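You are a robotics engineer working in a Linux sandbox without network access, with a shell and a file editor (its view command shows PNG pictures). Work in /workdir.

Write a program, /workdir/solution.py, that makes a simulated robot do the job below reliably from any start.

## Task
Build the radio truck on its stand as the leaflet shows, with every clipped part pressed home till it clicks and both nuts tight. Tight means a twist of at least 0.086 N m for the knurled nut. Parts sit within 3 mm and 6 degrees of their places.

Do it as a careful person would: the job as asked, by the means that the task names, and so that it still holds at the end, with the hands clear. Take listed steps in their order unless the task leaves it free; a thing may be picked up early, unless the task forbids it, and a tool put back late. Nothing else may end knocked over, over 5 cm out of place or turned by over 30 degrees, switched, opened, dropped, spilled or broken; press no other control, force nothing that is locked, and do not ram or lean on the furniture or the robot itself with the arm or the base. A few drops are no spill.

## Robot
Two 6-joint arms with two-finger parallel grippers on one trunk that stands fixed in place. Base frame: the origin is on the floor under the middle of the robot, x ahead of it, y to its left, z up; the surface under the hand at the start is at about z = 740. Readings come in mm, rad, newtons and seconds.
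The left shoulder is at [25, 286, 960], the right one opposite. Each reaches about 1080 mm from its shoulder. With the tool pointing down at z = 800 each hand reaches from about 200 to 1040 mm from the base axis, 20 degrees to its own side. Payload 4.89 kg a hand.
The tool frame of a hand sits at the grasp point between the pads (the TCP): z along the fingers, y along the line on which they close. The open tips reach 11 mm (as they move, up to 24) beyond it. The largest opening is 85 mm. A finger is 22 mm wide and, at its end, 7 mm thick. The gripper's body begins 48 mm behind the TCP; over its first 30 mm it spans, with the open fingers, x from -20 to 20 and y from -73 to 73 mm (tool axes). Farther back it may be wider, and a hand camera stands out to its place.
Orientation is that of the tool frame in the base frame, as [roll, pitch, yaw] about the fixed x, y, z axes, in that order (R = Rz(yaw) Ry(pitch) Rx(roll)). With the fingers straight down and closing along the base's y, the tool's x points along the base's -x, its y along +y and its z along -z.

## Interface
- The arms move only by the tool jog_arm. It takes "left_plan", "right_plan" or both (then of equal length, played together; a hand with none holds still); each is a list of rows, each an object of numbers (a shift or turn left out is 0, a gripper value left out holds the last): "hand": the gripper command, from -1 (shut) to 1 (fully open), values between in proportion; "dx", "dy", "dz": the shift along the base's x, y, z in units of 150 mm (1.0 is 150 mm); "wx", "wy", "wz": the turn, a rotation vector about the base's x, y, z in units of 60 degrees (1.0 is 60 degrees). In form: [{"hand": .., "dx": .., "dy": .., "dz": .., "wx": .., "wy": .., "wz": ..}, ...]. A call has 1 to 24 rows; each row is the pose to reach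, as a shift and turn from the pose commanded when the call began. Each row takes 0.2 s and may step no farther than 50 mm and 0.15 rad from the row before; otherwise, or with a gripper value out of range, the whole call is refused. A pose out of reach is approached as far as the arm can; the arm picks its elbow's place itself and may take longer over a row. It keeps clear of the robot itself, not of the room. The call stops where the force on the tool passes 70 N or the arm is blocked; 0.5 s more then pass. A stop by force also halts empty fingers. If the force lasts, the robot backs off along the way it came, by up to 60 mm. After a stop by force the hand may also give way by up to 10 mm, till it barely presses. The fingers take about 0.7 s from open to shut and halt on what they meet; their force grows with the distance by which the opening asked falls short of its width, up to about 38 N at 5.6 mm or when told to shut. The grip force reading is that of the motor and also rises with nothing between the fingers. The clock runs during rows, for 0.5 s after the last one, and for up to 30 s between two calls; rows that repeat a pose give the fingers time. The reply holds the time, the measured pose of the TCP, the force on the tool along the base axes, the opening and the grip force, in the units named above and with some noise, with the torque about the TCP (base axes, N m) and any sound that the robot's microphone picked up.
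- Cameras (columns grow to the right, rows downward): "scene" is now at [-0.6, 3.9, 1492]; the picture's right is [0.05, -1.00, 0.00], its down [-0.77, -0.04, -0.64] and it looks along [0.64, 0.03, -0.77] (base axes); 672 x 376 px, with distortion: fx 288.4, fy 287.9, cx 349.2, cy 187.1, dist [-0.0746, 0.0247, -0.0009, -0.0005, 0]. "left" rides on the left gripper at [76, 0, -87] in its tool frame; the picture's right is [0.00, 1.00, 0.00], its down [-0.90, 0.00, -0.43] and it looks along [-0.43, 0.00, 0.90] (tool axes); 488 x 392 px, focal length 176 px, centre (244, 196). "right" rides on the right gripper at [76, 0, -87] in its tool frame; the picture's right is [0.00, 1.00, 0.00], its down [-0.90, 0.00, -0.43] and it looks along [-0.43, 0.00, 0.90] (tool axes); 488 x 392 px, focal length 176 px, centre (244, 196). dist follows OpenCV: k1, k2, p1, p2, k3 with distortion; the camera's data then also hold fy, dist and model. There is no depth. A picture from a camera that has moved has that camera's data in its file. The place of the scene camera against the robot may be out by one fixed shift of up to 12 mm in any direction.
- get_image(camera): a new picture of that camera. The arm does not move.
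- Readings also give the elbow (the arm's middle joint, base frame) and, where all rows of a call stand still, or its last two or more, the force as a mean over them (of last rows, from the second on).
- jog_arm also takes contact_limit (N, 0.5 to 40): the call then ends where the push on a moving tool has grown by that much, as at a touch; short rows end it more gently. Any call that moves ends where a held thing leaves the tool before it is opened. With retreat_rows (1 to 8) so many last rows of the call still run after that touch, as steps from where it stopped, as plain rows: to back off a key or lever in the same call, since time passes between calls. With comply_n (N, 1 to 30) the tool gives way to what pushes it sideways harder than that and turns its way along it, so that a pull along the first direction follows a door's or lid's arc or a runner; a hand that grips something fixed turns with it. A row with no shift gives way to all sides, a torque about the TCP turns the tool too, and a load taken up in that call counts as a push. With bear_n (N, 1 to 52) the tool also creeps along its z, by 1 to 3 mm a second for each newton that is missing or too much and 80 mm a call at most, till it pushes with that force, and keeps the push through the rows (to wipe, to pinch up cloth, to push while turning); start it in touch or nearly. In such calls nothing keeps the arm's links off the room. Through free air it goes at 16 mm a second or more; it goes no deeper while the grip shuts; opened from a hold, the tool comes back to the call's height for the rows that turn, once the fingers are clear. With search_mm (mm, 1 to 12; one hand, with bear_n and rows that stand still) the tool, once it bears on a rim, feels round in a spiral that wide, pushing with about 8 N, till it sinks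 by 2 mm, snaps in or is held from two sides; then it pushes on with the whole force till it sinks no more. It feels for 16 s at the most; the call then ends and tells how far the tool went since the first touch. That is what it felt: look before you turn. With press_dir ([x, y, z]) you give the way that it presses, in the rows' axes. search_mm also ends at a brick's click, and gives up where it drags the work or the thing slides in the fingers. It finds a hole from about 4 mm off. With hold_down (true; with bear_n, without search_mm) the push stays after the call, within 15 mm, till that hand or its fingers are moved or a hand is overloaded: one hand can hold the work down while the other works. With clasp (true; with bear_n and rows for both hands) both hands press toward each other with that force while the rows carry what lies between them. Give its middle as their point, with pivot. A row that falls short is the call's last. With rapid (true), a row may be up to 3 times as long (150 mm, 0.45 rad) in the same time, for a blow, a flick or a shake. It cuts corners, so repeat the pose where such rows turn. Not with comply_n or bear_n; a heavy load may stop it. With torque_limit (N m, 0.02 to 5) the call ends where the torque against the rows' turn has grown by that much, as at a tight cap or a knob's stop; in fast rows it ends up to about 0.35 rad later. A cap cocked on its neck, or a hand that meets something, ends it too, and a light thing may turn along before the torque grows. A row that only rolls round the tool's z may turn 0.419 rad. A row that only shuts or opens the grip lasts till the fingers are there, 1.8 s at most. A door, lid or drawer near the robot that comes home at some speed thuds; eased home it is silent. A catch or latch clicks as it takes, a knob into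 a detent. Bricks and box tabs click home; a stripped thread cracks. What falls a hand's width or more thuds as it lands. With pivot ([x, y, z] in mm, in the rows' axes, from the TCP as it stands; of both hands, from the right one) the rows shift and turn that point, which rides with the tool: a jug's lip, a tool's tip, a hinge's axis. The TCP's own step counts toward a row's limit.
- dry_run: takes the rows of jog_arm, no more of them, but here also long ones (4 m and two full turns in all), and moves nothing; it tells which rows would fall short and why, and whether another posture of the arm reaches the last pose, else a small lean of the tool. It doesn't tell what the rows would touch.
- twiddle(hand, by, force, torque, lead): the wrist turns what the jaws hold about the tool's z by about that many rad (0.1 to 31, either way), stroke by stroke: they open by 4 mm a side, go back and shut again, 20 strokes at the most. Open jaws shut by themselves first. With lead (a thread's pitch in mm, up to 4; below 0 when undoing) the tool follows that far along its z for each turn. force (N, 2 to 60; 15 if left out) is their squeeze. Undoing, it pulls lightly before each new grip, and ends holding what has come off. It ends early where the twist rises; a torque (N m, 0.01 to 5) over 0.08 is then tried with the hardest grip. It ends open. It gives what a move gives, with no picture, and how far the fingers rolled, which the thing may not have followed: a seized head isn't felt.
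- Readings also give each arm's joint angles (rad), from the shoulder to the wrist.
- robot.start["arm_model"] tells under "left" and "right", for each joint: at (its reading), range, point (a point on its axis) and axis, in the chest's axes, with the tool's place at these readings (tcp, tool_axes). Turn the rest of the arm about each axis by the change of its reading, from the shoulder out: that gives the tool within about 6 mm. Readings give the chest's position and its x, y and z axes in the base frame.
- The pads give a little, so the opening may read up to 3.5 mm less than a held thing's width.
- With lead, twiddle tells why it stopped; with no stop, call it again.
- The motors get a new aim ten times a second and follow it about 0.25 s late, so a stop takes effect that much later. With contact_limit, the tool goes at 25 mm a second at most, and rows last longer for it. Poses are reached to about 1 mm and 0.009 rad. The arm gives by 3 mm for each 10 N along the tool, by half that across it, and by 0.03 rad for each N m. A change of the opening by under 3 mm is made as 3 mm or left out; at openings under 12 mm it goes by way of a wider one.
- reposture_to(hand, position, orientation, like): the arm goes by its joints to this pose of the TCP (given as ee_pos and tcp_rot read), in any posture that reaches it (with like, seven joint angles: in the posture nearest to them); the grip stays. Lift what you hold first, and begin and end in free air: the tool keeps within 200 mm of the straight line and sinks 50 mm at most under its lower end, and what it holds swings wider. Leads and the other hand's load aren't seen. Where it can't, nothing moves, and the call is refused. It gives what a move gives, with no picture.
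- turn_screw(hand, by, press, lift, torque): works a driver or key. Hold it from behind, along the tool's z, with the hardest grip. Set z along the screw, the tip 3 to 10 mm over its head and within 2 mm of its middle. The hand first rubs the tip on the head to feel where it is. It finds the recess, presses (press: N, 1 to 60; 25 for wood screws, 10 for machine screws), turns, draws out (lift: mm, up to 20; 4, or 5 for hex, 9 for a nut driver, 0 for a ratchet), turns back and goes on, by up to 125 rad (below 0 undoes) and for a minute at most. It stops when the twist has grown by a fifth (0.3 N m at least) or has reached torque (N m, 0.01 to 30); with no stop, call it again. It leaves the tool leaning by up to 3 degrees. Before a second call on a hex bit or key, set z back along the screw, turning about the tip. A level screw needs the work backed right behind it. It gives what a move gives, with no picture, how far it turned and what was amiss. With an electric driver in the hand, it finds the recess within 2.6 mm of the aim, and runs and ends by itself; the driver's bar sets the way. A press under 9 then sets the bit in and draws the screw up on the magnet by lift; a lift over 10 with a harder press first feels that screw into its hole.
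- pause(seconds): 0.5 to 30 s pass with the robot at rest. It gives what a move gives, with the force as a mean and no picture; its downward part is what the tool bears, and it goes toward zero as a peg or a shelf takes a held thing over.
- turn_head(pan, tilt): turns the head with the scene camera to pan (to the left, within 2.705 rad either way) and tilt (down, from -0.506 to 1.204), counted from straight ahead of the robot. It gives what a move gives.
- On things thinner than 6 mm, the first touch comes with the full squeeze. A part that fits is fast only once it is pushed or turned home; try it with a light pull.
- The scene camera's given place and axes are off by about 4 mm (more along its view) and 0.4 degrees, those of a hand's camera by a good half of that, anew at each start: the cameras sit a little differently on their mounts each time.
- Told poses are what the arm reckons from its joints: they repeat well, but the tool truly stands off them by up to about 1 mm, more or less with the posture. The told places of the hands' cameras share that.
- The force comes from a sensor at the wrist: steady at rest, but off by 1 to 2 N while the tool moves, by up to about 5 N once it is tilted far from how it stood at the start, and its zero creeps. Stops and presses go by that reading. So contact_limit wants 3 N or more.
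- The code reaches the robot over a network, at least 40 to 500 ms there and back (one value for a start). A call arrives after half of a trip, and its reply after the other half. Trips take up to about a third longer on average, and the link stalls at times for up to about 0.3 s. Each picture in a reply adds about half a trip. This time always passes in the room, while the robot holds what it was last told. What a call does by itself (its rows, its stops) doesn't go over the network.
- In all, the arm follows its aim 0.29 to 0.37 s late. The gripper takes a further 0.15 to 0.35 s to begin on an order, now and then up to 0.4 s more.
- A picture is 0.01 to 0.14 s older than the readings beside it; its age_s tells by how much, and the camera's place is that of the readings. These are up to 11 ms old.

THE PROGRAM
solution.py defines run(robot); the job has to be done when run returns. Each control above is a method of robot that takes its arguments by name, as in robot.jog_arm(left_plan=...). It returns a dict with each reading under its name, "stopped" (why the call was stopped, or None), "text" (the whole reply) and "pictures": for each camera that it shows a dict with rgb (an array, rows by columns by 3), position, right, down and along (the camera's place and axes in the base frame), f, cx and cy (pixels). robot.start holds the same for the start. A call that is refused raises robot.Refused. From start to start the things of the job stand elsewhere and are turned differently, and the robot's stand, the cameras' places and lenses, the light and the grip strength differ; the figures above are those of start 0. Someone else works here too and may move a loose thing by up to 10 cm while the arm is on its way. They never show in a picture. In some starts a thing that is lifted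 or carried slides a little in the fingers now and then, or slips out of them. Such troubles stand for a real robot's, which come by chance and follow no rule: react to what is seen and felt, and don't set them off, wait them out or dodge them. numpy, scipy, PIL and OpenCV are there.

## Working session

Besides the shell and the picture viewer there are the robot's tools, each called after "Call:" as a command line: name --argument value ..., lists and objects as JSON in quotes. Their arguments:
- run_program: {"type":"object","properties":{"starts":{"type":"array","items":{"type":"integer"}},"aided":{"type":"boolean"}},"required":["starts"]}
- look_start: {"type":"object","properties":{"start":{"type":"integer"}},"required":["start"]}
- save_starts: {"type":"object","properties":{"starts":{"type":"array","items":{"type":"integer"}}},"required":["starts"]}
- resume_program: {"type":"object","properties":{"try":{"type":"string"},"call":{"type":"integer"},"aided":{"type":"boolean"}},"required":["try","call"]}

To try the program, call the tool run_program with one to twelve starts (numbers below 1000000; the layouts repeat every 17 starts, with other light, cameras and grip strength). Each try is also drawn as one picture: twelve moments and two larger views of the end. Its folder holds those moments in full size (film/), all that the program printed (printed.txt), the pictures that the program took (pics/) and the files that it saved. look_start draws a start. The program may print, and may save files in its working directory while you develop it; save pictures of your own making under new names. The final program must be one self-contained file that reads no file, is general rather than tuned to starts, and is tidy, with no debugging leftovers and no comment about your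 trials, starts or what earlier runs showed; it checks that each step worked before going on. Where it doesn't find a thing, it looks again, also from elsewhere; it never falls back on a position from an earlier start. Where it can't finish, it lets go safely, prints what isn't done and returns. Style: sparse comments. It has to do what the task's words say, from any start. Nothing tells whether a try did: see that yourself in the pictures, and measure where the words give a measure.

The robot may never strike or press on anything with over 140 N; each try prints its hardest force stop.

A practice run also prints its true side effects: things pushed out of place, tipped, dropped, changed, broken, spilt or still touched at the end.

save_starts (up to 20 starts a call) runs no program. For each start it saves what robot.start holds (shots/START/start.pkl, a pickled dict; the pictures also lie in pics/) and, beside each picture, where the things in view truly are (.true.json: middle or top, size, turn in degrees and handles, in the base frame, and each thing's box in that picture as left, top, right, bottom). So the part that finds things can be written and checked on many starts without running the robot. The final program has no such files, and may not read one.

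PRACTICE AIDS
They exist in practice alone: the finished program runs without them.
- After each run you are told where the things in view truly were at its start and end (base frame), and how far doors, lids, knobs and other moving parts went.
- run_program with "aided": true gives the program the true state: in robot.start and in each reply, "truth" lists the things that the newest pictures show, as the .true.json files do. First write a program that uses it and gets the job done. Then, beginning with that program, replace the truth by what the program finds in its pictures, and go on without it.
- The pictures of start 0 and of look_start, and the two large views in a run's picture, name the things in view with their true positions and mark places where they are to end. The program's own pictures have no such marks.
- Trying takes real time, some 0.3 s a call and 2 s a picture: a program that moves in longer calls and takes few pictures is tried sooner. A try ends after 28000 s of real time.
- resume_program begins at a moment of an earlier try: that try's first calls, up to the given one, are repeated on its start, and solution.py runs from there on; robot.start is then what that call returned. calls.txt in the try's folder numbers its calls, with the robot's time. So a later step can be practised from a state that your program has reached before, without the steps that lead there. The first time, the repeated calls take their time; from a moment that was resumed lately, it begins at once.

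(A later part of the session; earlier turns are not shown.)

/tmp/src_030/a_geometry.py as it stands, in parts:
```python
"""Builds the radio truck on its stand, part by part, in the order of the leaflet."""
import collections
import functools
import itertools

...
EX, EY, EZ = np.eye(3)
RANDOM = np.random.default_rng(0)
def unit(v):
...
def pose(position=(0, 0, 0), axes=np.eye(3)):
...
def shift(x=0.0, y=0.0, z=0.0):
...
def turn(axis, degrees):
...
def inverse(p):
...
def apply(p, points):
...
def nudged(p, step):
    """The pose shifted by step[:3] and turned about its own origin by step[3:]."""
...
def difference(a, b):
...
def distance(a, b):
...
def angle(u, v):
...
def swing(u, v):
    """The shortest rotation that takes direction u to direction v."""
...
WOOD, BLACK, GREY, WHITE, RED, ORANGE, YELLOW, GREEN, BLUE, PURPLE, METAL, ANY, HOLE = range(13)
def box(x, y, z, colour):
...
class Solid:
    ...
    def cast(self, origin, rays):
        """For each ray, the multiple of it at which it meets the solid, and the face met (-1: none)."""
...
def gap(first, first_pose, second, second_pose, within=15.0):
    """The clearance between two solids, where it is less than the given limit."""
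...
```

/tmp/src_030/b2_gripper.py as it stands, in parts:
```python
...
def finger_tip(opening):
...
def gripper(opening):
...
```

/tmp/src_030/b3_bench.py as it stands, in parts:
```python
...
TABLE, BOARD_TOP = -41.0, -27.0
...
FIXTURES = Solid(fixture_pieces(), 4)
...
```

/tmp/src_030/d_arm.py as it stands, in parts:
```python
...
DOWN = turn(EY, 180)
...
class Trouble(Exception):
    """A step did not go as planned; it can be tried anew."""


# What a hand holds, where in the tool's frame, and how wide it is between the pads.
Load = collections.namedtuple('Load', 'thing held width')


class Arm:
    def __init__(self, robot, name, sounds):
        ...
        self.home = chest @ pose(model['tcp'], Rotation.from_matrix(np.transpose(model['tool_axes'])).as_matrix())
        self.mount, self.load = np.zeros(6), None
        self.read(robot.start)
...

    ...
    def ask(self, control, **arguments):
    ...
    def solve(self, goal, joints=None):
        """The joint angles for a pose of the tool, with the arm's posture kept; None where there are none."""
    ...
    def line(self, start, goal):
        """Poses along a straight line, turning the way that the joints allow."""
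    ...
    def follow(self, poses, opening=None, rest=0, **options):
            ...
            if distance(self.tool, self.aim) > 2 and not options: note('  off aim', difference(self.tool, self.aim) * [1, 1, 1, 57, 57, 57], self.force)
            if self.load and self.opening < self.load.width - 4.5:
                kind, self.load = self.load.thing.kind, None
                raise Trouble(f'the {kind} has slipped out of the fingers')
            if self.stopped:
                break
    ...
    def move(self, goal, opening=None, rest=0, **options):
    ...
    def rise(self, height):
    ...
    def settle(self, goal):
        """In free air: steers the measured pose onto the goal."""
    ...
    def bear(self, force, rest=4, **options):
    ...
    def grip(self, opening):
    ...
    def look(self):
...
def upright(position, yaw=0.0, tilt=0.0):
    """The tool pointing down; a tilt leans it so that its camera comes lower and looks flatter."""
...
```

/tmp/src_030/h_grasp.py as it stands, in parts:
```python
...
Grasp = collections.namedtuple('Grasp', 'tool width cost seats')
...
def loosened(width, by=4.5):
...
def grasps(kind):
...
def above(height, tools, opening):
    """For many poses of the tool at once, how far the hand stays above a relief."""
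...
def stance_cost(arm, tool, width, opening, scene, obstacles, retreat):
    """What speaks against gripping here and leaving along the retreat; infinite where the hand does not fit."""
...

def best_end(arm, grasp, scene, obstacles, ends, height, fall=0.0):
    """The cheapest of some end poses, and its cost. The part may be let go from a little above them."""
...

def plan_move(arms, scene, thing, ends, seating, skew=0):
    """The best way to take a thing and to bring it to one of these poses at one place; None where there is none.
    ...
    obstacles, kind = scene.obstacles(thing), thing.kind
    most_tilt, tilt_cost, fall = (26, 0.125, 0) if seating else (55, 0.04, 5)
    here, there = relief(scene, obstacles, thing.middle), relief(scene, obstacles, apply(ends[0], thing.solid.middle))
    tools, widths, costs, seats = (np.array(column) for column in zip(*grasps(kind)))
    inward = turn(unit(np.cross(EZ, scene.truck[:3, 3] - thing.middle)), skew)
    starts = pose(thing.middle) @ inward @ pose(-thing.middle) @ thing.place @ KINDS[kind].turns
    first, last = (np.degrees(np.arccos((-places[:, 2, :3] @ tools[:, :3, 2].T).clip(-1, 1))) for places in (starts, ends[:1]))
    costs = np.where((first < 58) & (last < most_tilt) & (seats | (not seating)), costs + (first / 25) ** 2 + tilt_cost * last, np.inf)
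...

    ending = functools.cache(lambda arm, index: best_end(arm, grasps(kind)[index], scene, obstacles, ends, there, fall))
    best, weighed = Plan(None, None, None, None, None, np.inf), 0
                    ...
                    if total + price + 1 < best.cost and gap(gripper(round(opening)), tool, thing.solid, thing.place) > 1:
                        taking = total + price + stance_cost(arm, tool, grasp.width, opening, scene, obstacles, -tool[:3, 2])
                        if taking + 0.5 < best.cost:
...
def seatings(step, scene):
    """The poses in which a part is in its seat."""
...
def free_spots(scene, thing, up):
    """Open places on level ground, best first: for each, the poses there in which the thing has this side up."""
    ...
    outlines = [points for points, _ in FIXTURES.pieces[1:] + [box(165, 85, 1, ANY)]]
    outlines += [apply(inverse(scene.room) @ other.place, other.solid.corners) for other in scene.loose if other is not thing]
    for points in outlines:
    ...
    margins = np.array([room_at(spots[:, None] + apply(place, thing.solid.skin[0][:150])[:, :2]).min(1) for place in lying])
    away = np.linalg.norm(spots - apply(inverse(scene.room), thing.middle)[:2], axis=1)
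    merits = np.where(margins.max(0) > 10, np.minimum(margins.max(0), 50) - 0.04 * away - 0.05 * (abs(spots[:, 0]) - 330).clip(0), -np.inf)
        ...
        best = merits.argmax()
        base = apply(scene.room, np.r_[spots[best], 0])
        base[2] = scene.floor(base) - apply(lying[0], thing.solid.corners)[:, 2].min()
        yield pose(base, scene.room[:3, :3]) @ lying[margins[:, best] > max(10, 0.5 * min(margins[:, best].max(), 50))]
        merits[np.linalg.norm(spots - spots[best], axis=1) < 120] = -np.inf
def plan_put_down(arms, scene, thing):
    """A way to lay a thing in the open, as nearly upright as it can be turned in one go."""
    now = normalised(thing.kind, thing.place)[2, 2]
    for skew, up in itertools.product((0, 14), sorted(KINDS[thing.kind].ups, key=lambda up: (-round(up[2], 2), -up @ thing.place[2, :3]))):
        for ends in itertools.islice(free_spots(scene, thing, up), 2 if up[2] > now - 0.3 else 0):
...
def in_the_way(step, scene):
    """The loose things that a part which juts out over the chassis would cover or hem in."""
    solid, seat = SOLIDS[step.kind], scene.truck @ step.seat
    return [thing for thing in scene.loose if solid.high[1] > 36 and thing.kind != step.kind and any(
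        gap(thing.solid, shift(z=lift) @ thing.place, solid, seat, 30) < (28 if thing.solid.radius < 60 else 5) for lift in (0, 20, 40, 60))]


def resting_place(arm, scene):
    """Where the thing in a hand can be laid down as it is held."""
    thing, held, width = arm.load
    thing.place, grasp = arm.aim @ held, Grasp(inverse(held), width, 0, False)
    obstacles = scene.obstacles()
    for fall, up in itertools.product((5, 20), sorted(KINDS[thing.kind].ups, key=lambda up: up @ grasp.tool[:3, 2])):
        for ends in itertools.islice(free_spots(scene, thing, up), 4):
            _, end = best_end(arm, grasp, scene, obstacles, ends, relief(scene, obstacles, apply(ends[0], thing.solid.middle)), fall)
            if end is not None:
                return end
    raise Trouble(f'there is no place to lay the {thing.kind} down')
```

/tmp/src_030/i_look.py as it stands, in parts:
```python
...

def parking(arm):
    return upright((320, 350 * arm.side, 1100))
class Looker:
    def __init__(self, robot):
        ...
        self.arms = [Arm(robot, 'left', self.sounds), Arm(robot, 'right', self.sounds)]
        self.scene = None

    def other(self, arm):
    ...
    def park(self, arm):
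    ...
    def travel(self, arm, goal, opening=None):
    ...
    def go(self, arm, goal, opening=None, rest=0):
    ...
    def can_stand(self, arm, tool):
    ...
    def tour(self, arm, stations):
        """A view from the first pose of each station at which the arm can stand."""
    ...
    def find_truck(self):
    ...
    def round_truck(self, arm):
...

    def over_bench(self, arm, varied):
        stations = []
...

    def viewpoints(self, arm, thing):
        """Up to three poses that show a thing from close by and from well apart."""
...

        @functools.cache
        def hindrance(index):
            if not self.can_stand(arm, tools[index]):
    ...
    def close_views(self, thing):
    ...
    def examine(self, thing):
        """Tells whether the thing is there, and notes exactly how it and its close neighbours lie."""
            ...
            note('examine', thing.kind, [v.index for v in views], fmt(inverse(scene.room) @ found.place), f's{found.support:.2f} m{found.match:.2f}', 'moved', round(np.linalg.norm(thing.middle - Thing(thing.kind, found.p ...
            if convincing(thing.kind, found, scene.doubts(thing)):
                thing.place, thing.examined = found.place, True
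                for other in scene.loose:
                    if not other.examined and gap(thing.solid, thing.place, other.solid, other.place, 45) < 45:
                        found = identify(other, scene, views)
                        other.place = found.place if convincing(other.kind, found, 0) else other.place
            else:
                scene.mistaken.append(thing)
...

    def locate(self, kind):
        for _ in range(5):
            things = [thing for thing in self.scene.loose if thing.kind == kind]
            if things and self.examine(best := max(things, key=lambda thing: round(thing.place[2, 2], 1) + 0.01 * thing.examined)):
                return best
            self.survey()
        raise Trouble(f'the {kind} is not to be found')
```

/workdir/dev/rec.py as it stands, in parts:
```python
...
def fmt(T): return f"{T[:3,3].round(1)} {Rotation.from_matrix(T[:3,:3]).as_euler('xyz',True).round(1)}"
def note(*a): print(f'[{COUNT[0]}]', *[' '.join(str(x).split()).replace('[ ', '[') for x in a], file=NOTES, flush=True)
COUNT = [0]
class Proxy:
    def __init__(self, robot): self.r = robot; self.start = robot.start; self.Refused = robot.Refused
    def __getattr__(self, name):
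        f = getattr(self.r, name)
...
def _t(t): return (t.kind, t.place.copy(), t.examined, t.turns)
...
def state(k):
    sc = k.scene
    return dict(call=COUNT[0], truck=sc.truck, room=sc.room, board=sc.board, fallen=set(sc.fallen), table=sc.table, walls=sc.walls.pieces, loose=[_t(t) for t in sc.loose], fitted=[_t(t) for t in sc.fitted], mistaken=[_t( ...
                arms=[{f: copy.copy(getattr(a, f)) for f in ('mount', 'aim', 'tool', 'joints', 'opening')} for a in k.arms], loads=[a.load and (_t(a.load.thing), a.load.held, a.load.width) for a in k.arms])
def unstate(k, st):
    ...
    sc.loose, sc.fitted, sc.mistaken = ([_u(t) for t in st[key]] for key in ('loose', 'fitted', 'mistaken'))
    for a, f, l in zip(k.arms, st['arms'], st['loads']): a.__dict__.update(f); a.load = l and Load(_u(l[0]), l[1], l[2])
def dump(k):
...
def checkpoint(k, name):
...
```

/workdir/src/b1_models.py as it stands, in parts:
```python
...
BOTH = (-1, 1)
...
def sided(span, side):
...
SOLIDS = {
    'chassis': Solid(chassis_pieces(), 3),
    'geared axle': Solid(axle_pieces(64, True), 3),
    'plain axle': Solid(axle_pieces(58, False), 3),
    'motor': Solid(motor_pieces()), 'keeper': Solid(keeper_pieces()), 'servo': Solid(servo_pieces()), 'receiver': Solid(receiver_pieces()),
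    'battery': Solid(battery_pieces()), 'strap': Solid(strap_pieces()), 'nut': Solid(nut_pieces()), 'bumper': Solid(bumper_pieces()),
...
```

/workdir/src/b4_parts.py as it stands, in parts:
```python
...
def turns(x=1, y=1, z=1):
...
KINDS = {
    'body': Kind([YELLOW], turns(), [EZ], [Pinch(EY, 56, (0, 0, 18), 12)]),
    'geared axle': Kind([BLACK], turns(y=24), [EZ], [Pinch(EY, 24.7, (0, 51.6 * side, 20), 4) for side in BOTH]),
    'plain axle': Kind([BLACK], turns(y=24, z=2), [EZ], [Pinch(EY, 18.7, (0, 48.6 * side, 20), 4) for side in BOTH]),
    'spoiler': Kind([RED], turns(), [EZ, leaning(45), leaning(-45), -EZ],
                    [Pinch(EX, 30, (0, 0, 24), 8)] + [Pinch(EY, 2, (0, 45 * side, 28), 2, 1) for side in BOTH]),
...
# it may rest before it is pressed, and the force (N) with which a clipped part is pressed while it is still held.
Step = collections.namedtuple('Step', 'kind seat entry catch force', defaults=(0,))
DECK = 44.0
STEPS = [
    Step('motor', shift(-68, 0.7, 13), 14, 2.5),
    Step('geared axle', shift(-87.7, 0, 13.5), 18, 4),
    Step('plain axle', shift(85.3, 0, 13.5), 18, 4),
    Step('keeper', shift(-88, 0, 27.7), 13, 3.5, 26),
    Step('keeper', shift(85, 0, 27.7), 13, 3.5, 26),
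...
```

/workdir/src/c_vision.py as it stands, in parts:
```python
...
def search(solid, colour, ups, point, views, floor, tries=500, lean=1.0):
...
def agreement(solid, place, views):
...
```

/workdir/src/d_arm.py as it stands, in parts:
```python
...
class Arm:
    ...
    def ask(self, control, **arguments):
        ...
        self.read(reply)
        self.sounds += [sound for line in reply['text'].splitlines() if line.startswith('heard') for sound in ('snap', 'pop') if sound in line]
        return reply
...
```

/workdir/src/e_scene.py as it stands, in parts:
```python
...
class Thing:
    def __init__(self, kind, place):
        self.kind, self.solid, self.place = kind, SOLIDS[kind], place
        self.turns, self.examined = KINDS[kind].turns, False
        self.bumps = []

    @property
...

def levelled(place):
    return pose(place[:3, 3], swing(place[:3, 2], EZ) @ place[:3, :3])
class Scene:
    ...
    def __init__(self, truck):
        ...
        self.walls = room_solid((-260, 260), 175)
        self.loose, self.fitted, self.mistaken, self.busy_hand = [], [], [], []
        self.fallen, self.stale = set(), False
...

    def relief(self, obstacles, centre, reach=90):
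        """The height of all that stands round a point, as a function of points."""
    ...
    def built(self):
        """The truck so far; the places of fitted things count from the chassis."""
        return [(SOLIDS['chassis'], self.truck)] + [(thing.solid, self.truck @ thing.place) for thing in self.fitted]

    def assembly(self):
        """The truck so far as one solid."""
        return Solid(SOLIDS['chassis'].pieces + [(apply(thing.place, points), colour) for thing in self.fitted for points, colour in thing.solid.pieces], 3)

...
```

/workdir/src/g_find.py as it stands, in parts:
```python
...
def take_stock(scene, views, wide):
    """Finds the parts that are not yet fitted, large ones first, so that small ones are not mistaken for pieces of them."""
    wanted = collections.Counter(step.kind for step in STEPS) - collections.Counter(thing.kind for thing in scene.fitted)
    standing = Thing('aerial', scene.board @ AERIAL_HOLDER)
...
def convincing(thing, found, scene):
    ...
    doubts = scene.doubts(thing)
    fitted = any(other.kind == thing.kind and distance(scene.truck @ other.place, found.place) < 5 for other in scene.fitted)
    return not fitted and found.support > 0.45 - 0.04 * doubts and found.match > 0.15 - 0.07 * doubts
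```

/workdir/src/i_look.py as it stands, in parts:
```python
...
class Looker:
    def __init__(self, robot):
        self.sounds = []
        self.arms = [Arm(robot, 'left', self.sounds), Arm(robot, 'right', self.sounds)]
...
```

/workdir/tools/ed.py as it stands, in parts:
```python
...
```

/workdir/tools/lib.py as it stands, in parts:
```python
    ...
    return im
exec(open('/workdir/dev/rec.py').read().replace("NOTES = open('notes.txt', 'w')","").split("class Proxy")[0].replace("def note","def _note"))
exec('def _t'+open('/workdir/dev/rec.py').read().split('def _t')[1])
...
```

```bash
cd /workdir; PYTHONPATH=tools python - <<'E'
from ed import *
sub('src/d_arm.py',
('''    """A step did not go as planned; it can be tried anew."""

''','''    """A step did not go as planned; it can be tried anew."""


class Stuck(Exception):
    """The job cannot go on."""

'''),
("self.mount, self.load = np.zeros(6), None","self.mount, self.load, self.lost = np.zeros(6), None, None"),
('''            if self.load and self.opening < self.load.width - 4.5:
                kind, self.load = self.load.thing.kind, None
                raise Trouble(f'the {kind} has slipped out of the fingers')
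''','''            if self.load and (self.opening < max(self.load.width - 4.5, 0.7 * self.load.width) or 'left the tool' in (self.stopped or '')):
                self.lost, self.load = self.load.thing, None
                raise Trouble(f'the {self.lost.kind} has slipped in the fingers')
'''))
cut('src/i_look.py','    def over_bench','    def viewpoints','''    def over_bench(self, arm, varied, wide):
        stations = []
        for row, y in enumerate((-95, 55, 205)):
            for x in (90, 245, 400, 555)[:3 + wide][::1 - 2 * (row % 2)]:
                dx, dy, yaw = RANDOM.uniform(-50, 50, 3) * varied
                stations.append([pose(apply(self.scene.room, np.array([share * dx - arm.side * x, y + share * dy, height]))) @
                                 turn(EX, lean * arm.side) @ turn(EZ, share * yaw) @ DOWN
                                 for height in (165, 210) for share in (1, 0) for lean in (0, 10, 20)])
        return self.tour(arm, stations)

    def calibrate(self, arm, views):
        """Views of the chassis from all round place both it and the camera on its mount."""
        def best_of(guesses, reaches):
            fits = []
            for place, mount in guesses:
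                arm.mount[:] = (*mount, 0, 0, 0)
                place = pose((*place[:2, 3], self.scene.table - TABLE), levelled(place)[:3, :3])
                fit = refine(SOLIDS['chassis'], place, views, (9, 9, 0.7, 0.001, 0.001, 0.1), reaches + (4, 3, 3, 2, 2, 2, 1.5), calibrate=True)
                fits.append((fit, arm.mount.copy()))
            return max(fits, key=lambda entry: entry[0].support)

        rough, mount = best_of([(self.scene.truck @ turn(EZ, yaw), (0, 0, z)) for yaw in (0, -2.5, 2.5) for z in (0, -6, 6)], (9, 9, 7, 6, 5))
        rough, mount = best_of([(rough.place @ turn(EZ, yaw), mount[:3]) for yaw in (0, 180)], (7, 5))
        best, arm.mount[:] = best_of([(rough.place, mount[:3] + change) for change in itertools.product((0, -2.5, 2.5), (0, -2.5, 2.5), (0, -4, 4))], (5,))
        self.scene.set_up(best.place)
        note('calibrated', arm.name, fmt(best.place), round(best.support, 2), arm.mount * [1, 1, 1, 57, 57, 57])

    def follow_truck(self, views):
        """Finds the truck again, should its stand have been shifted."""
        scene, assembly = self.scene, self.scene.assembly()
        best = Fit(scene.truck, 0, 0)
        for x, y in sorted(itertools.product(range(-48, 49, 12), repeat=2), key=np.linalg.norm):
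            if best.support < 0.42:
                fit = refine(assembly, scene.truck @ shift(x, y), views[::2], (9, 9, 0.3, 0.001, 0.001, 0.05), (9, 7, 5, 3, 2, 1.5))
                best = max(best, fit, key=lambda fit: fit.support)
        note('followed truck', difference(best.place, scene.truck) * [1, 1, 1, 57, 57, 57], round(best.support, 2))
        if best.support > 0.35:
            scene.truck = best.place
            scene.board = levelled(best.place) if distance(best.place, scene.board) > 3 else scene.board

    def survey(self, wide=False):
        scene, views, first = self.scene, [], not self.surveys
        if self.surveys > MOST_SURVEYS:
            raise Stuck('parts go missing again and again')
        for arm in self.arms[::-1]:
            near = self.round_truck(arm)
            if first:
                self.calibrate(arm, near)
            elif not views:
                self.follow_truck(near)
            views += near + self.over_bench(arm, not first, wide)
        if first:
            scene.room = scene.board = levelled(refine(FIXTURES, scene.board, views, (0.3, 0.3, 0.1, 0.001, 0.001, 0.01), screens=scene.built()).place)
            find_leaflet(scene, views)
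        take_stock(scene, views, wide)
        self.surveys, scene.stale = self.surveys + 1, False
        note('SURVEY', views[0].index, views[-1].index, [(t.kind, apply(inverse(self.scene.room), t.middle).round().astype(int).tolist()) for t in self.scene.loose])

''')
sub('src/i_look.py',
('''def parking(arm):''','''MOST_SURVEYS = 16


def parking(arm):'''),
("        self.scene = None\n","        self.scene, self.surveys = None, 0\n"),
("""            if convincing(thing.kind, found, scene.doubts(thing)):
                thing.place, thing.examined = found.place, True
""","""            if convincing(thing, found, scene):
                thing.move_to(found.place)
                thing.examined = True
"""),
("""                        found = identify(other, scene, views)
                        other.place = found.place if convincing(other.kind, found, 0) else other.place
""","""                        if convincing(other, found := identify(other, scene, views), scene):
                            other.move_to(found.place)
"""))
cut('src/i_look.py','    def locate',None,'''    def locate(self, kind):
        for attempt in range(6):
            if attempt:
                self.survey(wide=attempt > 1)
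            things = [thing for thing in self.scene.loose if thing.kind == kind]
            if things and self.examine(best := max(things, key=lambda thing: round(uprightness(thing), 1) + 0.01 * thing.examined)):
                return best
        raise Stuck(f'the {kind} is not to be found')
''')
sub('src/e_scene.py',('''def levelled(place):''','''def uprightness(thing):
    return (thing.place @ thing.turns)[:, 2, 2].max()


def levelled(place):'''))
cut('src/h_grasp.py','def relief(','@functools.cache\ndef hand_points','')
cut('src/h_grasp.py','def best_end','def plan_move','''def propped(solid, end, grasp):
    """A resting pose, tipped up on an edge so that the hand leans less; let go, the part falls back flat."""
    along, corners, middle = (end @ grasp.tool)[:3, 2], apply(end, solid.corners), apply(end, solid.middle)
    lowest, ahead = corners[:, 2].min(), unit(along * (1, 1, 0))
    footing = ((corners[corners[:, 2] < lowest + 0.5] - middle) @ ahead).max()
    tip = max(0, min(angle(along, -EZ) - 35, 0.45 * np.degrees(np.arctan2(footing, middle[2] - lowest))))
    tipped = pose(middle) @ turn(np.cross(EZ, ahead), tip) @ pose(-middle) @ end
    return shift(z=lowest - apply(tipped, solid.corners)[:, 2].min()) @ tipped


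def best_end(arm, thing, grasp, scene, obstacles, ends, height, fall):
    """The cheapest of some end poses, and its cost. With a fall, the part may be let go from a little above them."""
    ends = np.array([propped(thing.solid, end, grasp) for end in ends]) if fall else ends
    tools = ends @ grasp.tool
    room = above(height, tools, loosened(grasp.width))
    lifts = (1 - room).clip(0, fall)
    costs = [(stance_cost(arm, shift(z=lift) @ tool, grasp.width, loosened(grasp.width), scene, obstacles, EZ) + 0.4 * lift + RANDOM.uniform(0, fall / 5),
              shift(z=lift) @ end) for end, tool, lift, free in zip(ends, tools, lifts, room + lifts > 0) if free and tool[2, 2] < -0.55]
    return min([(np.inf, None)] + costs, key=lambda entry: entry[0])


''')
sub('src/h_grasp.py',
("""    most_tilt, tilt_cost, fall = (26, 0.125, 0) if seating else (55, 0.04, 5)
    here, there = relief(scene, obstacles, thing.middle), relief(scene, obstacles, apply(ends[0], thing.solid.middle))
""","""    most_tilt, tilt_cost, fall = (56 if kind == 'aerial' else 26, 0.125, 0) if seating else (72, 0.04, 5)
    here, there = scene.relief(obstacles + thing.bumps, thing.middle), scene.relief(obstacles, apply(ends[0], thing.solid.middle))
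"""),
("thing.place @ KINDS[kind].turns\n    first","thing.place @ thing.turns\n    first"),
("best_end(arm, grasps(kind)[index], scene, obstacles, ends, there, fall)","best_end(arm, thing, grasps(kind)[index], scene, obstacles, ends, there, fall)"),
("stance_cost(arm, tool, grasp.width, opening, scene, obstacles, -tool[:3, 2])","stance_cost(arm, tool, grasp.width, opening, scene, obstacles + thing.bumps, -tool[:3, 2])"),
("inverse(scene.room) @ other.place, other.solid.corners","inverse(scene.board) @ other.place, other.solid.corners"),
("apply(inverse(scene.room), thing.middle)[:2]","apply(inverse(scene.board), thing.middle)[:2]"),
("base = apply(scene.room, np.r_[spots[best], 0])","base = apply(scene.board, np.r_[spots[best], 0])"),
("pose(base, scene.room[:3, :3])","pose(base, scene.board[:3, :3])"),
("    now = normalised(thing.kind, thing.place)[2, 2]\n","    now = uprightness(thing)\n"),
('''    """The loose things that a part which juts out over the chassis would cover or hem in."""''','''    """The loose things that lie on the truck, or that a part which juts out over the chassis would cover or hem in."""'''),
("""    return [thing for thing in scene.loose if solid.high[1] > 36 and thing.kind != step.kind and any(
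        gap(thing.solid, shift(z=lift) @ thing.place, solid, seat, 30) < (28 if thing.solid.radius < 60 else 5) for lift in (0, 20, 40, 60))]
""","""    return [thing for thing in scene.loose if thing.kind != step.kind and (scene.on_truck(thing) or solid.high[1] > 36 and any(
        gap(thing.solid, shift(z=lift) @ thing.place, solid, seat, 30) < (28 if thing.solid.radius < 60 else 5) for lift in (0, 20, 40, 60)))]
"""))
cut('src/h_grasp.py','def resting_place',None,'''def resting_place(arm, scene):
    """Where the thing in a hand can be laid down as it is held; None where there is no such place."""
    thing, held, width = arm.load
    thing.place, grasp = arm.aim @ held, Grasp(inverse(held), width, 0, False)
    obstacles = scene.obstacles()
    ups = [min(KINDS[thing.kind].turns[:, :3, :3] @ up, key=grasp.tool[:3, 2].dot) for up in KINDS[thing.kind].ups]
    for fall, up in itertools.product((5, 20), sorted(ups, key=grasp.tool[:3, 2].dot)):
        for ends in itertools.islice(free_spots(scene, thing, up), 4):
            _, end = best_end(arm, thing, grasp, scene, obstacles, ends, scene.relief(obstacles, apply(ends[0], thing.solid.middle)), fall)
            if end is not None:
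                return end
    return None
''')
E
cat > src/j_build.py <<'E'


# ---------------------------------------------------------------- handling

SLIDES = [np.array([x, 0, z, 0, pitch, 0]) for x in (0, -4, 4) for z in (0, -4, 4, 8) for pitch in (0, -0.2, 0.2)]


class HeldFast(Trouble):
    """A part does not come off the truck."""


def under_fingers(tool, opening):
    """What the fingertips have met, as an obstacle."""
    tip = finger_tip(opening)
    return Solid([box(11, sided((opening / 2, opening / 2 + 7), side), (tip, tip + 3), ANY) for side in BOTH]), tool


class Handler(Looker):
    def pick(self, thing, plan):
        scene, arm, grasp = self.scene, plan.arm, plan.grasp
        tool = plan.start @ grasp.tool
        self.travel(arm, tool @ shift(z=-40), plan.opening)
        view = arm.look()
        fit = refine(thing.solid, thing.place, [view], (1.5, 1.5, 0.4, 0.005, 0.005, 0.02), (4, 3, 2, 2, 1.5), scene.round_about(thing))
        note('hover', view.index, difference(fit.place, thing.place) * [1, 1, 1, 57, 57, 57], f's{fit.support:.2f} l{fit.length:.0f}', np.round(agreement(thing.solid, fit.place, [view]), 2))
        thing.examined = False
        if fit.length > 12 and (fit.support < 0.35 - 0.05 * thing.misses or distance(fit.place, thing.place) > 3):
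            thing.misses += 1
            raise Trouble(f'the {thing.kind} has been moved')
        tool = pose(fit.place[:3, 3] - thing.place[:3, 3]) @ tool
        arm.settle(tool @ shift(z=-36))
        unloaded = arm.force[2]
        if arm.move(tool, rest=1, contact_limit=6) and distance(arm.tool, tool) > 3:
            thing.bumps.append(under_fingers(arm.tool, plan.opening))
            arm.move(arm.aim @ shift(z=-30))
            raise Trouble(f'the fingers met something on the way to the {thing.kind}')
        short = apply(inverse(arm.tool), tool[:3, 3]) * (1, 0, 1)
        arm.grip(0)
        note('gripped', arm.opening, grasp.width, short, arm.force)
        if not -min(4.5, 0.3 * grasp.width) < arm.opening - grasp.width < 2.5:
            thing.bumps.append(under_fingers(arm.tool @ shift(z=-2), plan.opening))
            self.release(arm, plan.opening)
            raise Trouble(f'the fingers did not close on the {thing.kind}')
        if scene.on_truck(thing) and (arm.move(shift(z=6) @ tool, rest=3, contact_limit=7) or arm.force[2] < unloaded - 3):
            note('fast', unloaded, arm.force)
            arm.move(tool, contact_limit=7)
            self.release(arm, plan.opening)
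            raise HeldFast(f'the {thing.kind} does not come off the truck')
        arm.load, thing.bumps = Load(thing, pose(short) @ inverse(grasp.tool), grasp.width), []
        scene.loose.remove(thing)
        arm.rise(25 + sag(thing))

    def release(self, arm, opening=None):
        load, arm.load = arm.load, None
        arm.grip(opening or loosened(load.width))
        arm.rise(45)

    def carry(self, arm, goal):
        """Brings the held part to a pose, high enough that it clears everything even if it slides down."""
        tool, height = goal @ inverse(arm.load.held), sag(arm.load.thing)
        self.travel(arm, shift(z=height) @ tool)
        if height and arm.move(tool, rest=2, contact_limit=4):
            raise Trouble('the load has met something')

    def sight_load(self, arm, view):
        """Finds where the held part now sits between the pads; it slides downward more readily than aside."""
        thing, held, _ = arm.load

        def merit(fit):
            moved = difference(fit.place, view.tool @ held)
            return fit.support + 0.3 * np.subtract(*agreement(thing.solid, fit.place, [view])) - 0.015 * np.linalg.norm(moved * (3, 3, 1, 20, 20, 20))

        fits = [refine(thing.solid, view.tool @ nudged(held, slide), [view], (1.5, 0.3, 1.5, 0.02, 0.04, 0.02), (4, 3, 2, 2, 1.5), frame=view.tool[:3, :3])
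                for slide in SLIDES]
        best = max(fits, key=lambda fit: merit(fit) + (0.05 + 4 / fit.length) * (fit is fits[0]))
        note('held', view.index, thing.kind, difference(inverse(view.tool) @ best.place, held) * [1, 1, 1, 57, 57, 57], f's{best.support:.2f} l{best.length:.0f}', np.round(agreement(thing.solid, best.place, [view]), 2), 'first' if best is fits[0] else 'SLID', f'{max(map(merit, fits)) - merit(fits[0]):.2f}')
        arm.load = arm.load._replace(held=inverse(view.tool) @ best.place)

    def put_down(self, arm, end):
        thing = arm.load.thing
        self.carry(arm, shift(z=25) @ end)
        self.sight_load(arm, arm.look())
        goal = end @ inverse(arm.load.held)
        arm.settle(shift(z=20) @ goal)
        arm.move(shift(z=-0.5) @ goal, contact_limit=4)
        note('put', fmt(inverse(self.scene.room) @ end), difference(arm.tool, goal)[:3], arm.force)
        self.release(arm)
        thing.place = come_to_rest(thing, end, self.scene)
        self.scene.loose.append(thing)

    def let_down(self, arm, thing):
        """Lowers a part that hangs from the fingers in an unknown way till it touches open ground."""
        scene = self.scene
        arm.move(at_height(arm.aim, scene.table + 250))
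        for ends in free_spots(scene, thing, KINDS[thing.kind].ups[0]):
            tool = pose(apply(ends[0], thing.solid.middle) + 25 * EZ, swing(arm.aim[:3, 2], -EZ) @ arm.aim[:3, :3])
            if self.can_stand(arm, tool):
                self.go(arm, at_height(tool, scene.table + 250))
                arm.move(tool, contact_limit=3)
                return self.release(arm, loosened(arm.opening, 25))

    def lay_open(self, thing):
        """Lays a thing in the open and more nearly upright; if it is hemmed in, one of its neighbours instead."""
        scene = self.scene
        spaces = {other: gap(thing.solid, thing.place, other.solid, other.place, 70) for other in scene.loose if other is not thing and other.kind != 'aerial'}
        for one in [thing] + sorted((other for other in spaces if spaces[other] < 70), key=spaces.get):
            if not self.examine(one):
                return self.survey()
            if plan := plan_put_down(self.arms, scene, one):
                note('-- lay open', one.kind, plan.arm.name, fmt(plan.grasp.tool), plan.grasp.width, round(plan.cost, 1))
                self.pick(one, plan)
                return self.put_down(plan.arm, plan.end)
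            one.bumps = []
        thing.examined = False
        raise Trouble(f'there is no room to take the {thing.kind}')

    def free_hands(self):
        """Lifts the hands clear and lays down what they hold."""
        scene = self.scene
        scene.busy_hand = []
        for arm in sorted(self.arms, key=lambda arm: bool(arm.load or arm.lost)):
            if arm.aim[2, 3] < scene.table + 150:
                arm.rise(35)
            if arm.load and (end := resting_place(arm, scene)) is not None:
                self.put_down(arm, end)
            if thing := arm.lost or (arm.load and arm.load.thing):
                scene.fallen.add(thing.kind)
                scene.stale = True
                arm.grip(0)
                if arm.opening > 1.5:
                    self.let_down(arm, thing)
                arm.lost = arm.load = None


# ---------------------------------------------------------------- building

THREAD = 4.4
TIGHT = 0.125


class Builder(Handler):
    def sight_truck(self, view, screens=()):
        scene = self.scene
        fit = refine(scene.assembly(), scene.truck, [view], (2, 2, 0.3, 0.001, 0.001, 0.02), (5, 3, 2, 2, 1.5), screens)
        note('truck', difference(fit.place, scene.truck) * [1, 1, 1, 57, 57, 57], f's{fit.support:.2f} l{fit.length:.0f}')
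        if fit.support < 0.25:
            scene.stale = True
            raise Trouble('the truck is not where it was')
        if fit.support > 0.35:
            scene.truck = fit.place

    def push(self, arm, forces):
        """Presses ever harder till a clip snaps; tells whether one did."""
        for force in forces:
            if 'snap' not in self.sounds:
                arm.bear(force)
                note('  borne', force, fmt(inverse(self.scene.truck) @ arm.tool), arm.force)
        arm.bear(2)
        return 'snap' in self.sounds

    def insert(self, arm, step, end):
        """Lowers the held part into its seat; tells whether it went in."""
        goal = self.scene.truck @ end @ inverse(arm.load.held)
        arm.settle(shift(z=step.entry + 2) @ goal)
        arm.move(shift(z=-4) @ goal, contact_limit=4)
        note('touch', difference(arm.tool, goal)[:3], arm.force)
        arm.bear(6)
        note('  borne', difference(arm.tool, goal)[:3], arm.force)
        if arm.tool[2, 3] - goal[2, 3] > step.catch:
            arm.bear(8, search_mm=3)
            note('SEARCHED', difference(arm.tool, goal)[:3], arm.force)
        entered = arm.tool[2, 3] - goal[2, 3] <= step.catch
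        return self.push(arm, range(11, step.force + 1, 3) if entered else ()) or entered

    def press_home(self, thing):
        """Presses a fitted part from above with the shut fingertips; tells whether it snapped in."""
        scene = self.scene
        place = scene.truck @ thing.place
        summit = apply(place, EZ * (200 - thing.solid.cast(200 * EZ, -EZ[None])[0][0]))
        stances = [(arm, upright(summit + (finger_tip(0) + 2) * EZ, yaw)) for arm in self.arms for yaw in range(0, 360, 30)]
        costs = [stance_cost(arm, tool, 0, 0, scene, scene.obstacles(), EZ) + distance(arm.aim, tool) / 100 for arm, tool in stances]
        if thing.kind == 'aerial' or not np.isfinite(min(costs)):
            return False
        arm, tool = stances[np.argmin(costs)]
        self.travel(arm, shift(z=35) @ tool, 0)
        arm.settle(shift(z=10) @ tool)
        arm.move(shift(z=-8) @ tool, contact_limit=4)
        note('fingertips', difference(arm.tool, tool)[:3] + (0, 0, 2), arm.force)
        snapped = self.push(arm, range(12, 41, 4))
        arm.rise(40)
        return snapped

    def tighten(self, nut):
        """Runs a nut down its stud till the twist rises, and tries it once more; tells whether it is tight."""
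        scene = self.scene
        centre = apply(scene.truck, nut.place[:3, 3])
        arm = min(self.arms, key=lambda arm: np.linalg.norm(arm.aim[:3, 3] - centre))
        others = [(solid, place) for solid, place in scene.obstacles() if np.linalg.norm(place[:3, 3] - centre) > 1]
        height = next(z for z in np.arange(-1, 4, 0.5) if z == 3.5 or all(
            clearance(gripper(spread), upright(centre + (z + finger_tip(spread)) * EZ, yaw), others) > 0.7 for yaw in range(0, 180, 15) for spread in (16, 24)))
        tools = [upright(centre + (height + finger_tip(15.6)) * EZ, yaw) for yaw in range(0, 360, 30)]
        tool = min(tools, key=lambda tool: np.inf if (joints := arm.solve(tool)) is None else abs(joints[5]))
        self.travel(arm, shift(z=35) @ tool, loosened(15.6, 9))
        for _ in range(5):
            tool = pose(tool[:3, 3], arm.tool[:3, :3])
            arm.aim = arm.tool
            arm.move(tool, rest=1, contact_limit=5)
            reply = arm.ask('twiddle', hand=arm.name, by=31, force=15, torque=TIGHT, lead=0.05)
            note('twiddled', height, reply['fingers rolled'], fmt(inverse(scene.truck) @ arm.tool), arm.opening, arm.force)
            if tight := 'torque' in (arm.stopped or '') and abs(reply['fingers rolled']) < 0.5:
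                break
        arm.aim = arm.tool
        arm.rise(40)
        return tight

    def hold_down(self, arm):
        """The other hand bears on the body, opposite the aerial's socket, so that it cannot rock and lever off its stoppers."""
        scene, helper = self.scene, self.other(arm)
        point = apply(scene.truck, np.array([-55, -28, DECK + 6]))
        scene.busy_hand = [(gripper(13), arm.aim), (arm.load.thing.solid, arm.aim @ arm.load.held)]
        lean = pose(point) @ turn(scene.truck[:3, 1], -20 * np.sign(scene.truck[:3, 0] @ (arm.tool[:3, 3] - point)))
        tools = [lean @ upright(finger_tip(0) * EZ, yaw) for yaw in range(0, 360, 30)]
        tool = min(tools, key=lambda tool: stance_cost(helper, tool, 0, 0, scene, scene.obstacles(), EZ))
        self.go(helper, shift(z=15) @ tool, 0, 1)
        scene.busy_hand = []
        helper.move(shift(z=-12) @ tool, contact_limit=3)
        helper.bear(7, hold_down=True)
        note('holding', fmt(inverse(scene.truck) @ helper.tool), helper.force)

    def mount(self, step, thing, plan):
        """Takes a part, sets it into its seat and lets it go."""
        scene, arm = self.scene, plan.arm
        seat = inverse(scene.truck) @ plan.end
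        end = shift(z=THREAD * (step.kind == 'nut')) @ seat
        note('-- mount', step.kind, arm.name, fmt(plan.grasp.tool), plan.grasp.width, round(plan.cost, 1))
        self.pick(thing, plan)
        self.carry(arm, scene.truck @ shift(z=step.entry + 10) @ end)
        if step.kind == 'aerial':
            self.hold_down(arm)
        self.sounds.clear()
        for _ in range(3):
            view = arm.look()
            self.sight_load(arm, view)
            self.sight_truck(view, [(thing.solid, view.tool @ arm.load.held)])
            if self.insert(arm, step, end):
                break
            arm.move(scene.truck @ shift(z=step.entry + 10) @ end @ inverse(arm.load.held), rest=2)
        else:
            raise Trouble(f'the {step.kind} does not go into its seat')
        self.release(arm)
        thing.place = seat
        scene.fitted.append(thing)
        self.unchecked = thing
        if step.kind == 'aerial':
            self.other(arm).rise(40)

    def is_seated(self, thing):
        """Whether a part just fitted is seen in its place: from where the hand is, or else from all round."""
        scene = self.scene
        place = scene.truck @ thing.place
        views = [min(self.arms, key=lambda arm: distance(arm.aim, place)).look()]
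        for again in (False, True):
            views = self.close_views(Thing(thing.kind, place)) if again else views
            fit = refine(thing.solid, place, views, (3, 3, 3 if again else 1, 0.05, 0.05, 0.05), screens=scene.built()[:-1])
            error = difference(fit.place, place)
            note('seated', views[0].index, error * [1, 1, 1, 57, 57, 57], f's{fit.support:.2f} l{fit.length:.0f}', self.sounds)
            if fit.length > 15 and fit.support > 0.45 - 0.1 * again and np.linalg.norm(error[:3]) < 2.8 and np.linalg.norm(error[3:]) < 0.09:
                return True
        return False

    def secure(self, step, thing):
        """Presses or screws a seated part home; tells whether it is as it should be."""
        if step.force:
            return 'snap' in self.sounds or self.press_home(thing)
        return (step.kind != 'nut' or self.tighten(thing)) and self.is_seated(thing)

    def take_off(self, thing):
        """Lays a part that did not go home down again. One that looks the same upside down is tried the other way up."""
        scene, seat = self.scene, thing.place
        note('!! TAKE OFF', thing.kind)
        scene.fitted.remove(thing)
        scene.loose.append(thing)
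        thing.place = scene.truck @ seat
        if thing.kind in ('bumper', 'lamp bar'):
            thing.place, thing.turns = thing.place @ turn(EX, 180), thing.turns[thing.turns[:, 2, 2] > 0]
        try:
            self.lay_open(thing)
        except HeldFast:
            scene.loose.remove(thing)
            scene.fitted.append(thing)
            thing.place = seat
            self.doubtful.append(thing.kind)

    def advance(self, step):
        """Does the next thing that this step needs; tells whether the step is done."""
        scene = self.scene
        self.free_hands_if_needed()
        if thing := self.unchecked:
            secured, self.unchecked = self.secure(step, thing), None
            if not secured:
                self.take_off(thing)
            return thing in scene.fitted
        if scene.stale:
            self.survey()
        if cluttering := in_the_way(step, scene):
            self.lay_open(cluttering[0])
        elif plan := plan_move(self.arms, scene, thing := self.locate(step.kind), seatings(step, scene), True):
            self.mount(step, thing, plan)
        else:
            self.lay_open(thing)
        return False
E
```

```text
(no output)
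```

```bash
cd /workdir; PYTHONPATH=tools python - <<'E'
from ed import *
sub('src/j_build.py',
('''    """A part does not come off the truck."""''','''    """The given part does not come off the truck."""'''),
("raise HeldFast(f'the {thing.kind} does not come off the truck')","raise HeldFast(thing)"),
('''def under_fingers''','''def sag(thing):
    """How far a part can slide down and still hang in the fingers, beyond what the usual margins allow for."""
    return 100 * (thing.kind == 'aerial')


def under_fingers'''),
("come_to_rest(thing, end, self.scene)","end"),
("""    def mount(self, step, thing, plan):
        \"\"\"Takes a part, sets it into its seat and lets it go.\"\"\"""","""    def mount(self, step, thing, plan):
        \"\"\"Takes a part, sets it into its seat and lets it go.\"\"\""""),
("        self.sounds.clear()\n        for _ in range(3):","        self.sounds.discard('snap')\n        for _ in range(3):"),
("""        scene.fitted.append(thing)
        self.unchecked = thing
""","""        scene.fitted[step] = thing
"""))
cut('src/j_build.py','    def is_seated',None,'''    def is_seated(self, thing):
        """Whether a fitted part is seen in its place: from where the hand is, or else from all round."""
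        scene = self.scene
        place = scene.truck @ thing.place
        screens = [(solid, other) for solid, other in scene.built() if not np.allclose(other, place)]
        for again in (False, True):
            views = self.close_views(Thing(thing.kind, place)) if again else [min(self.arms, key=lambda arm: distance(arm.aim, place)).look()]
            fit = refine(thing.solid, place, views, (3, 3, 3 if again else 1, 0.05, 0.05, 0.05), screens=screens)
            error = difference(fit.place, place)
            note('seated', thing.kind, views[0].index, error * [1, 1, 1, 57, 57, 57], f's{fit.support:.2f} l{fit.length:.0f}', self.sounds)
            if fit.length > 15 and fit.support > 0.45 - 0.1 * again and np.linalg.norm(error[:3]) < 2.8 and np.linalg.norm(error[3:]) < 0.09:
                return True
        return False

    def secure(self, step, trust_touch):
        """Presses or screws a seated part home; tells whether it is as it should be."""
        thing = self.scene.fitted[step]
        if step.force:
            return 'snap' in self.sounds or self.press_home(thing)
        return (step.kind != 'nut' or self.tighten(thing)) and (trust_touch or self.is_seated(thing))

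    def take_off(self, step):
        """Lays a part that did not go home down again. One that looks the same upside down is tried the other way up."""
        scene = self.scene
        thing = scene.fitted.pop(step)
        note('!! TAKE OFF', thing.kind)
        thing.place = scene.truck @ thing.place
        if thing.kind in ('bumper', 'lamp bar'):
            thing.place, thing.turns = thing.place @ turn(EX, 180), thing.turns[thing.turns[:, 2, 2] > 0]
        scene.loose.append(thing)
        scene.fallen.add(thing.kind)
        self.lay_open(thing)

    def bring(self, step):
        """Mounts a step's part, or does the next thing that makes this possible."""
        scene = self.scene
        if scene.stale:
            self.survey()
        if cluttering := in_the_way(step, scene):
            return self.lay_open(cluttering[0])
        thing = self.locate(step.kind)
        if plan := plan_move(self.arms, scene, thing, seatings(step, scene), True):
            return self.mount(step, thing, plan)
        self.lay_open(thing)

    def mend(self):
        """After a clip has popped: parts that have left their places are fitted anew, and the stoppers pressed again."""
        scene = self.scene
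        for step, thing in list(scene.fitted.items()):
            if step.force and step.seat[2, 3] > DECK - 5:
                if not self.is_seated(thing):
                    del scene.fitted[step]
                    scene.fallen.add(step.kind)
                    scene.stale = True
                elif step.kind == 'stopper':
                    self.sounds.discard('snap')
                    self.press_home(thing)

    def fit(self, step):
        scene, troubled, removals = self.scene, False, 0
        for _ in range(24):
            try:
                if troubled:
                    self.free_hands()
                troubled = False
                if step not in scene.fitted:
                    self.bring(step)
                elif self.secure(step, removals > 1):
                    return
                else:
                    removals += 1
                    self.take_off(step)
            except HeldFast as fast:
                thing = fast.args[0]
                if thing.kind == step.kind and distance(thing.place, scene.truck @ step.seat) < 5:
                    scene.loose.remove(thing)
                    scene.fitted[step] = Thing(step.kind, step.seat)
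                    self.sounds.add('snap')
            except Trouble as trouble:
                note('!! TROUBLE', trouble)
                troubled = True
        scene.fitted.pop(step, None)
        raise Stuck(f'the {step.kind} could not be fitted')

    def build(self):
        if self.scene is None:
            self.scene = Scene(self.find_truck())
            self.survey()
        for _ in range(len(STEPS) + 6):
            if step := next((step for step in STEPS if step not in self.scene.fitted), None):
                checkpoint(self, STEPS.index(step))
                self.fit(step)
                if 'pop' in self.sounds:
                    self.sounds.discard('pop')
                    self.mend()
        for arm in self.arms:
            self.park(arm)
''')
sub('src/b4_parts.py',("""Step = collections.namedtuple('Step', 'kind seat entry catch force', defaults=(0,))
DECK = 44.0
STEPS""","""@dataclasses.dataclass(eq=False)
class Step:
    kind: str
    seat: np.ndarray
    entry: float
    catch: float
    force: int = 0


DECK = 44.0
STEPS"""))
sub('src/a_geometry.py',("import collections\n","import collections\nimport dataclasses\n"))
sub('src/e_scene.py',
("        self.turns, self.examined = KINDS[kind].turns, False\n        self.bumps = []\n","        self.turns, self.examined = KINDS[kind].turns, False\n        self.bumps, self.misses = [], 0\n"),
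("self.loose, self.fitted, self.mistaken, self.busy_hand = [], [], [], []","self.loose, self.fitted, self.mistaken, self.busy_hand = [], {}, [], []"),
("self.truck @ thing.place) for thing in self.fitted]","self.truck @ thing.place) for thing in self.fitted.values()]"),
("        return Solid(SOLIDS['chassis'].pieces + [(apply(thing.place, points), colour) for thing in self.fitted for points, colour in thing.solid.pieces], 3)",
 "        return Solid([(apply(inverse(self.truck) @ place, points), colour) for solid, place in self.built() for points, colour in solid.pieces], 3)"))
sub('src/g_find.py',
("collections.Counter(step.kind for step in STEPS) - collections.Counter(thing.kind for thing in scene.fitted)","collections.Counter(step.kind for step in STEPS if step not in scene.fitted)"),
("any(other.kind == thing.kind and distance(scene.truck @ other.place, found.place) < 5 for other in scene.fitted)","any(step.kind == thing.kind and distance(scene.truck @ step.seat, found.place) < 5 for step in scene.fitted)"))
sub('src/d_arm.py',("self.sounds += [sound for line in reply['text'].splitlines() if line.startswith('heard') for sound in ('snap', 'pop') if sound in line]",
"self.sounds.update(sound for line in reply['text'].splitlines() if line.startswith('heard') for sound in ('snap', 'pop') if sound in line)"))
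sub('src/i_look.py',("self.sounds = []","self.sounds = set()"))
sub('dev/rec.py',("fitted=[_t(t) for t in sc.fitted]","fitted=[_t(t) for t in sc.fitted.values()], steps=[STEPS.index(s) for s in sc.fitted]"),
("    for a, f, l in zip(k.arms","    sc.fitted = dict(zip([STEPS[i] for i in st.get('steps', range(19))], sc.fitted)); k.surveys = 1\n    for a, f, l in zip(k.arms"))
E
python - <<'E'
import re,glob,numpy as np,collections
D=collections.defaultdict(list)
for f in glob.glob('/workdir/runs/030*/notes.txt')+glob.glob('/workdir/runs/028*/notes.txt'):
    if '107' in f: continue
    for l in open(f):
        if m:=re.search(r'checkpoint \d+ ([a-z ]+) cpu',l): kind=m[1]
        if m:=re.search(r'seated \d+ \[([^\]]*)\] s([\d.]+) l(\d+)',l):
            e=np.array(m[1].split(),float); D[kind].append((np.linalg.norm(e[:3]),np.linalg.norm(e[3:]),float(m[2]),int(m[3])))
for k,v in D.items():
    v=np.array(v); print(k,len(v),'off',np.sort(v[:,0])[-3:].round(1),'ang',np.sort(v[:,1])[-3:].round(1),'sup',np.sort(v[:,2])[:3],'len',np.sort(v[:,3])[:3])
E
```

```text
motor 11 off [1.3 1.4 2.1] ang [2.  2.2 2.8] sup [0.46 0.48 0.59] len [82. 85. 88.]
geared axle 10 off [1.1 1.1 1.4] ang [1.4 1.4 1.5] sup [0.51 0.53 0.54] len [267. 268. 270.]
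plain axle 10 off [1.4 1.6 1.7] ang [1.1 1.1 1.4] sup [0.51 0.52 0.55] len [244. 245. 246.]
keeper 20 off [0.6 0.8 0.9] ang [2.9 3.1 4. ] sup [0.52 0.64 0.64] len [ 90. 108. 117.]
receiver 10 off [0.8 0.8 1. ] ang [1.1 1.1 1.6] sup [0.63 0.81 0.83] len [80. 80. 81.]
servo 10 off [0.9 1.  1.5] ang [0.9 1.2 1.3] sup [0.56 0.73 0.75] len [49. 52. 53.]
battery 10 off [0.9 1.  1.7] ang [1.6 1.6 2. ] sup [0.63 0.69 0.74] len [129. 129. 130.]
strap 10 off [0.8 1.  1.2] ang [1.5 1.6 1.8] sup [0.58 0.61 0.61] len [88. 88. 89.]
nut 18 off [0.9 0.9 1. ] ang [0.8 0.8 1.4] sup [0.55 0.56 0.59] len [30. 30. 30.]
bumper 16 off [0.9 1.  1.4] ang [2.4 3.2 3.4] sup [0.64 0.71 0.71] len [80. 81. 82.]
body 8 off [1.3 1.4 2.2] ang [1.4 1.7 2.5] sup [0.47 0.53 0.54] len [394. 395. 395.]
stopper 16 off [1.2 1.4 1.9] ang [1.1 1.1 1.4] sup [0.55 0.61 0.63] len [31. 31. 31.]
aerial 7 off [1.7 1.8 2.3] ang [1.1 1.4 3. ] sup [0.52 0.75 0.76] len [48. 63. 63.]
lamp bar 7 off [1.  1.  1.6] ang [2.5 3.2 3.5] sup [0.6  0.62 0.66] len [ 82. 102. 108.]
spoiler 7 off [0.9 0.9 1.8] ang [1.7 1.7 2.1] sup [0.53 0.62 0.64] len [166. 170. 173.]
```

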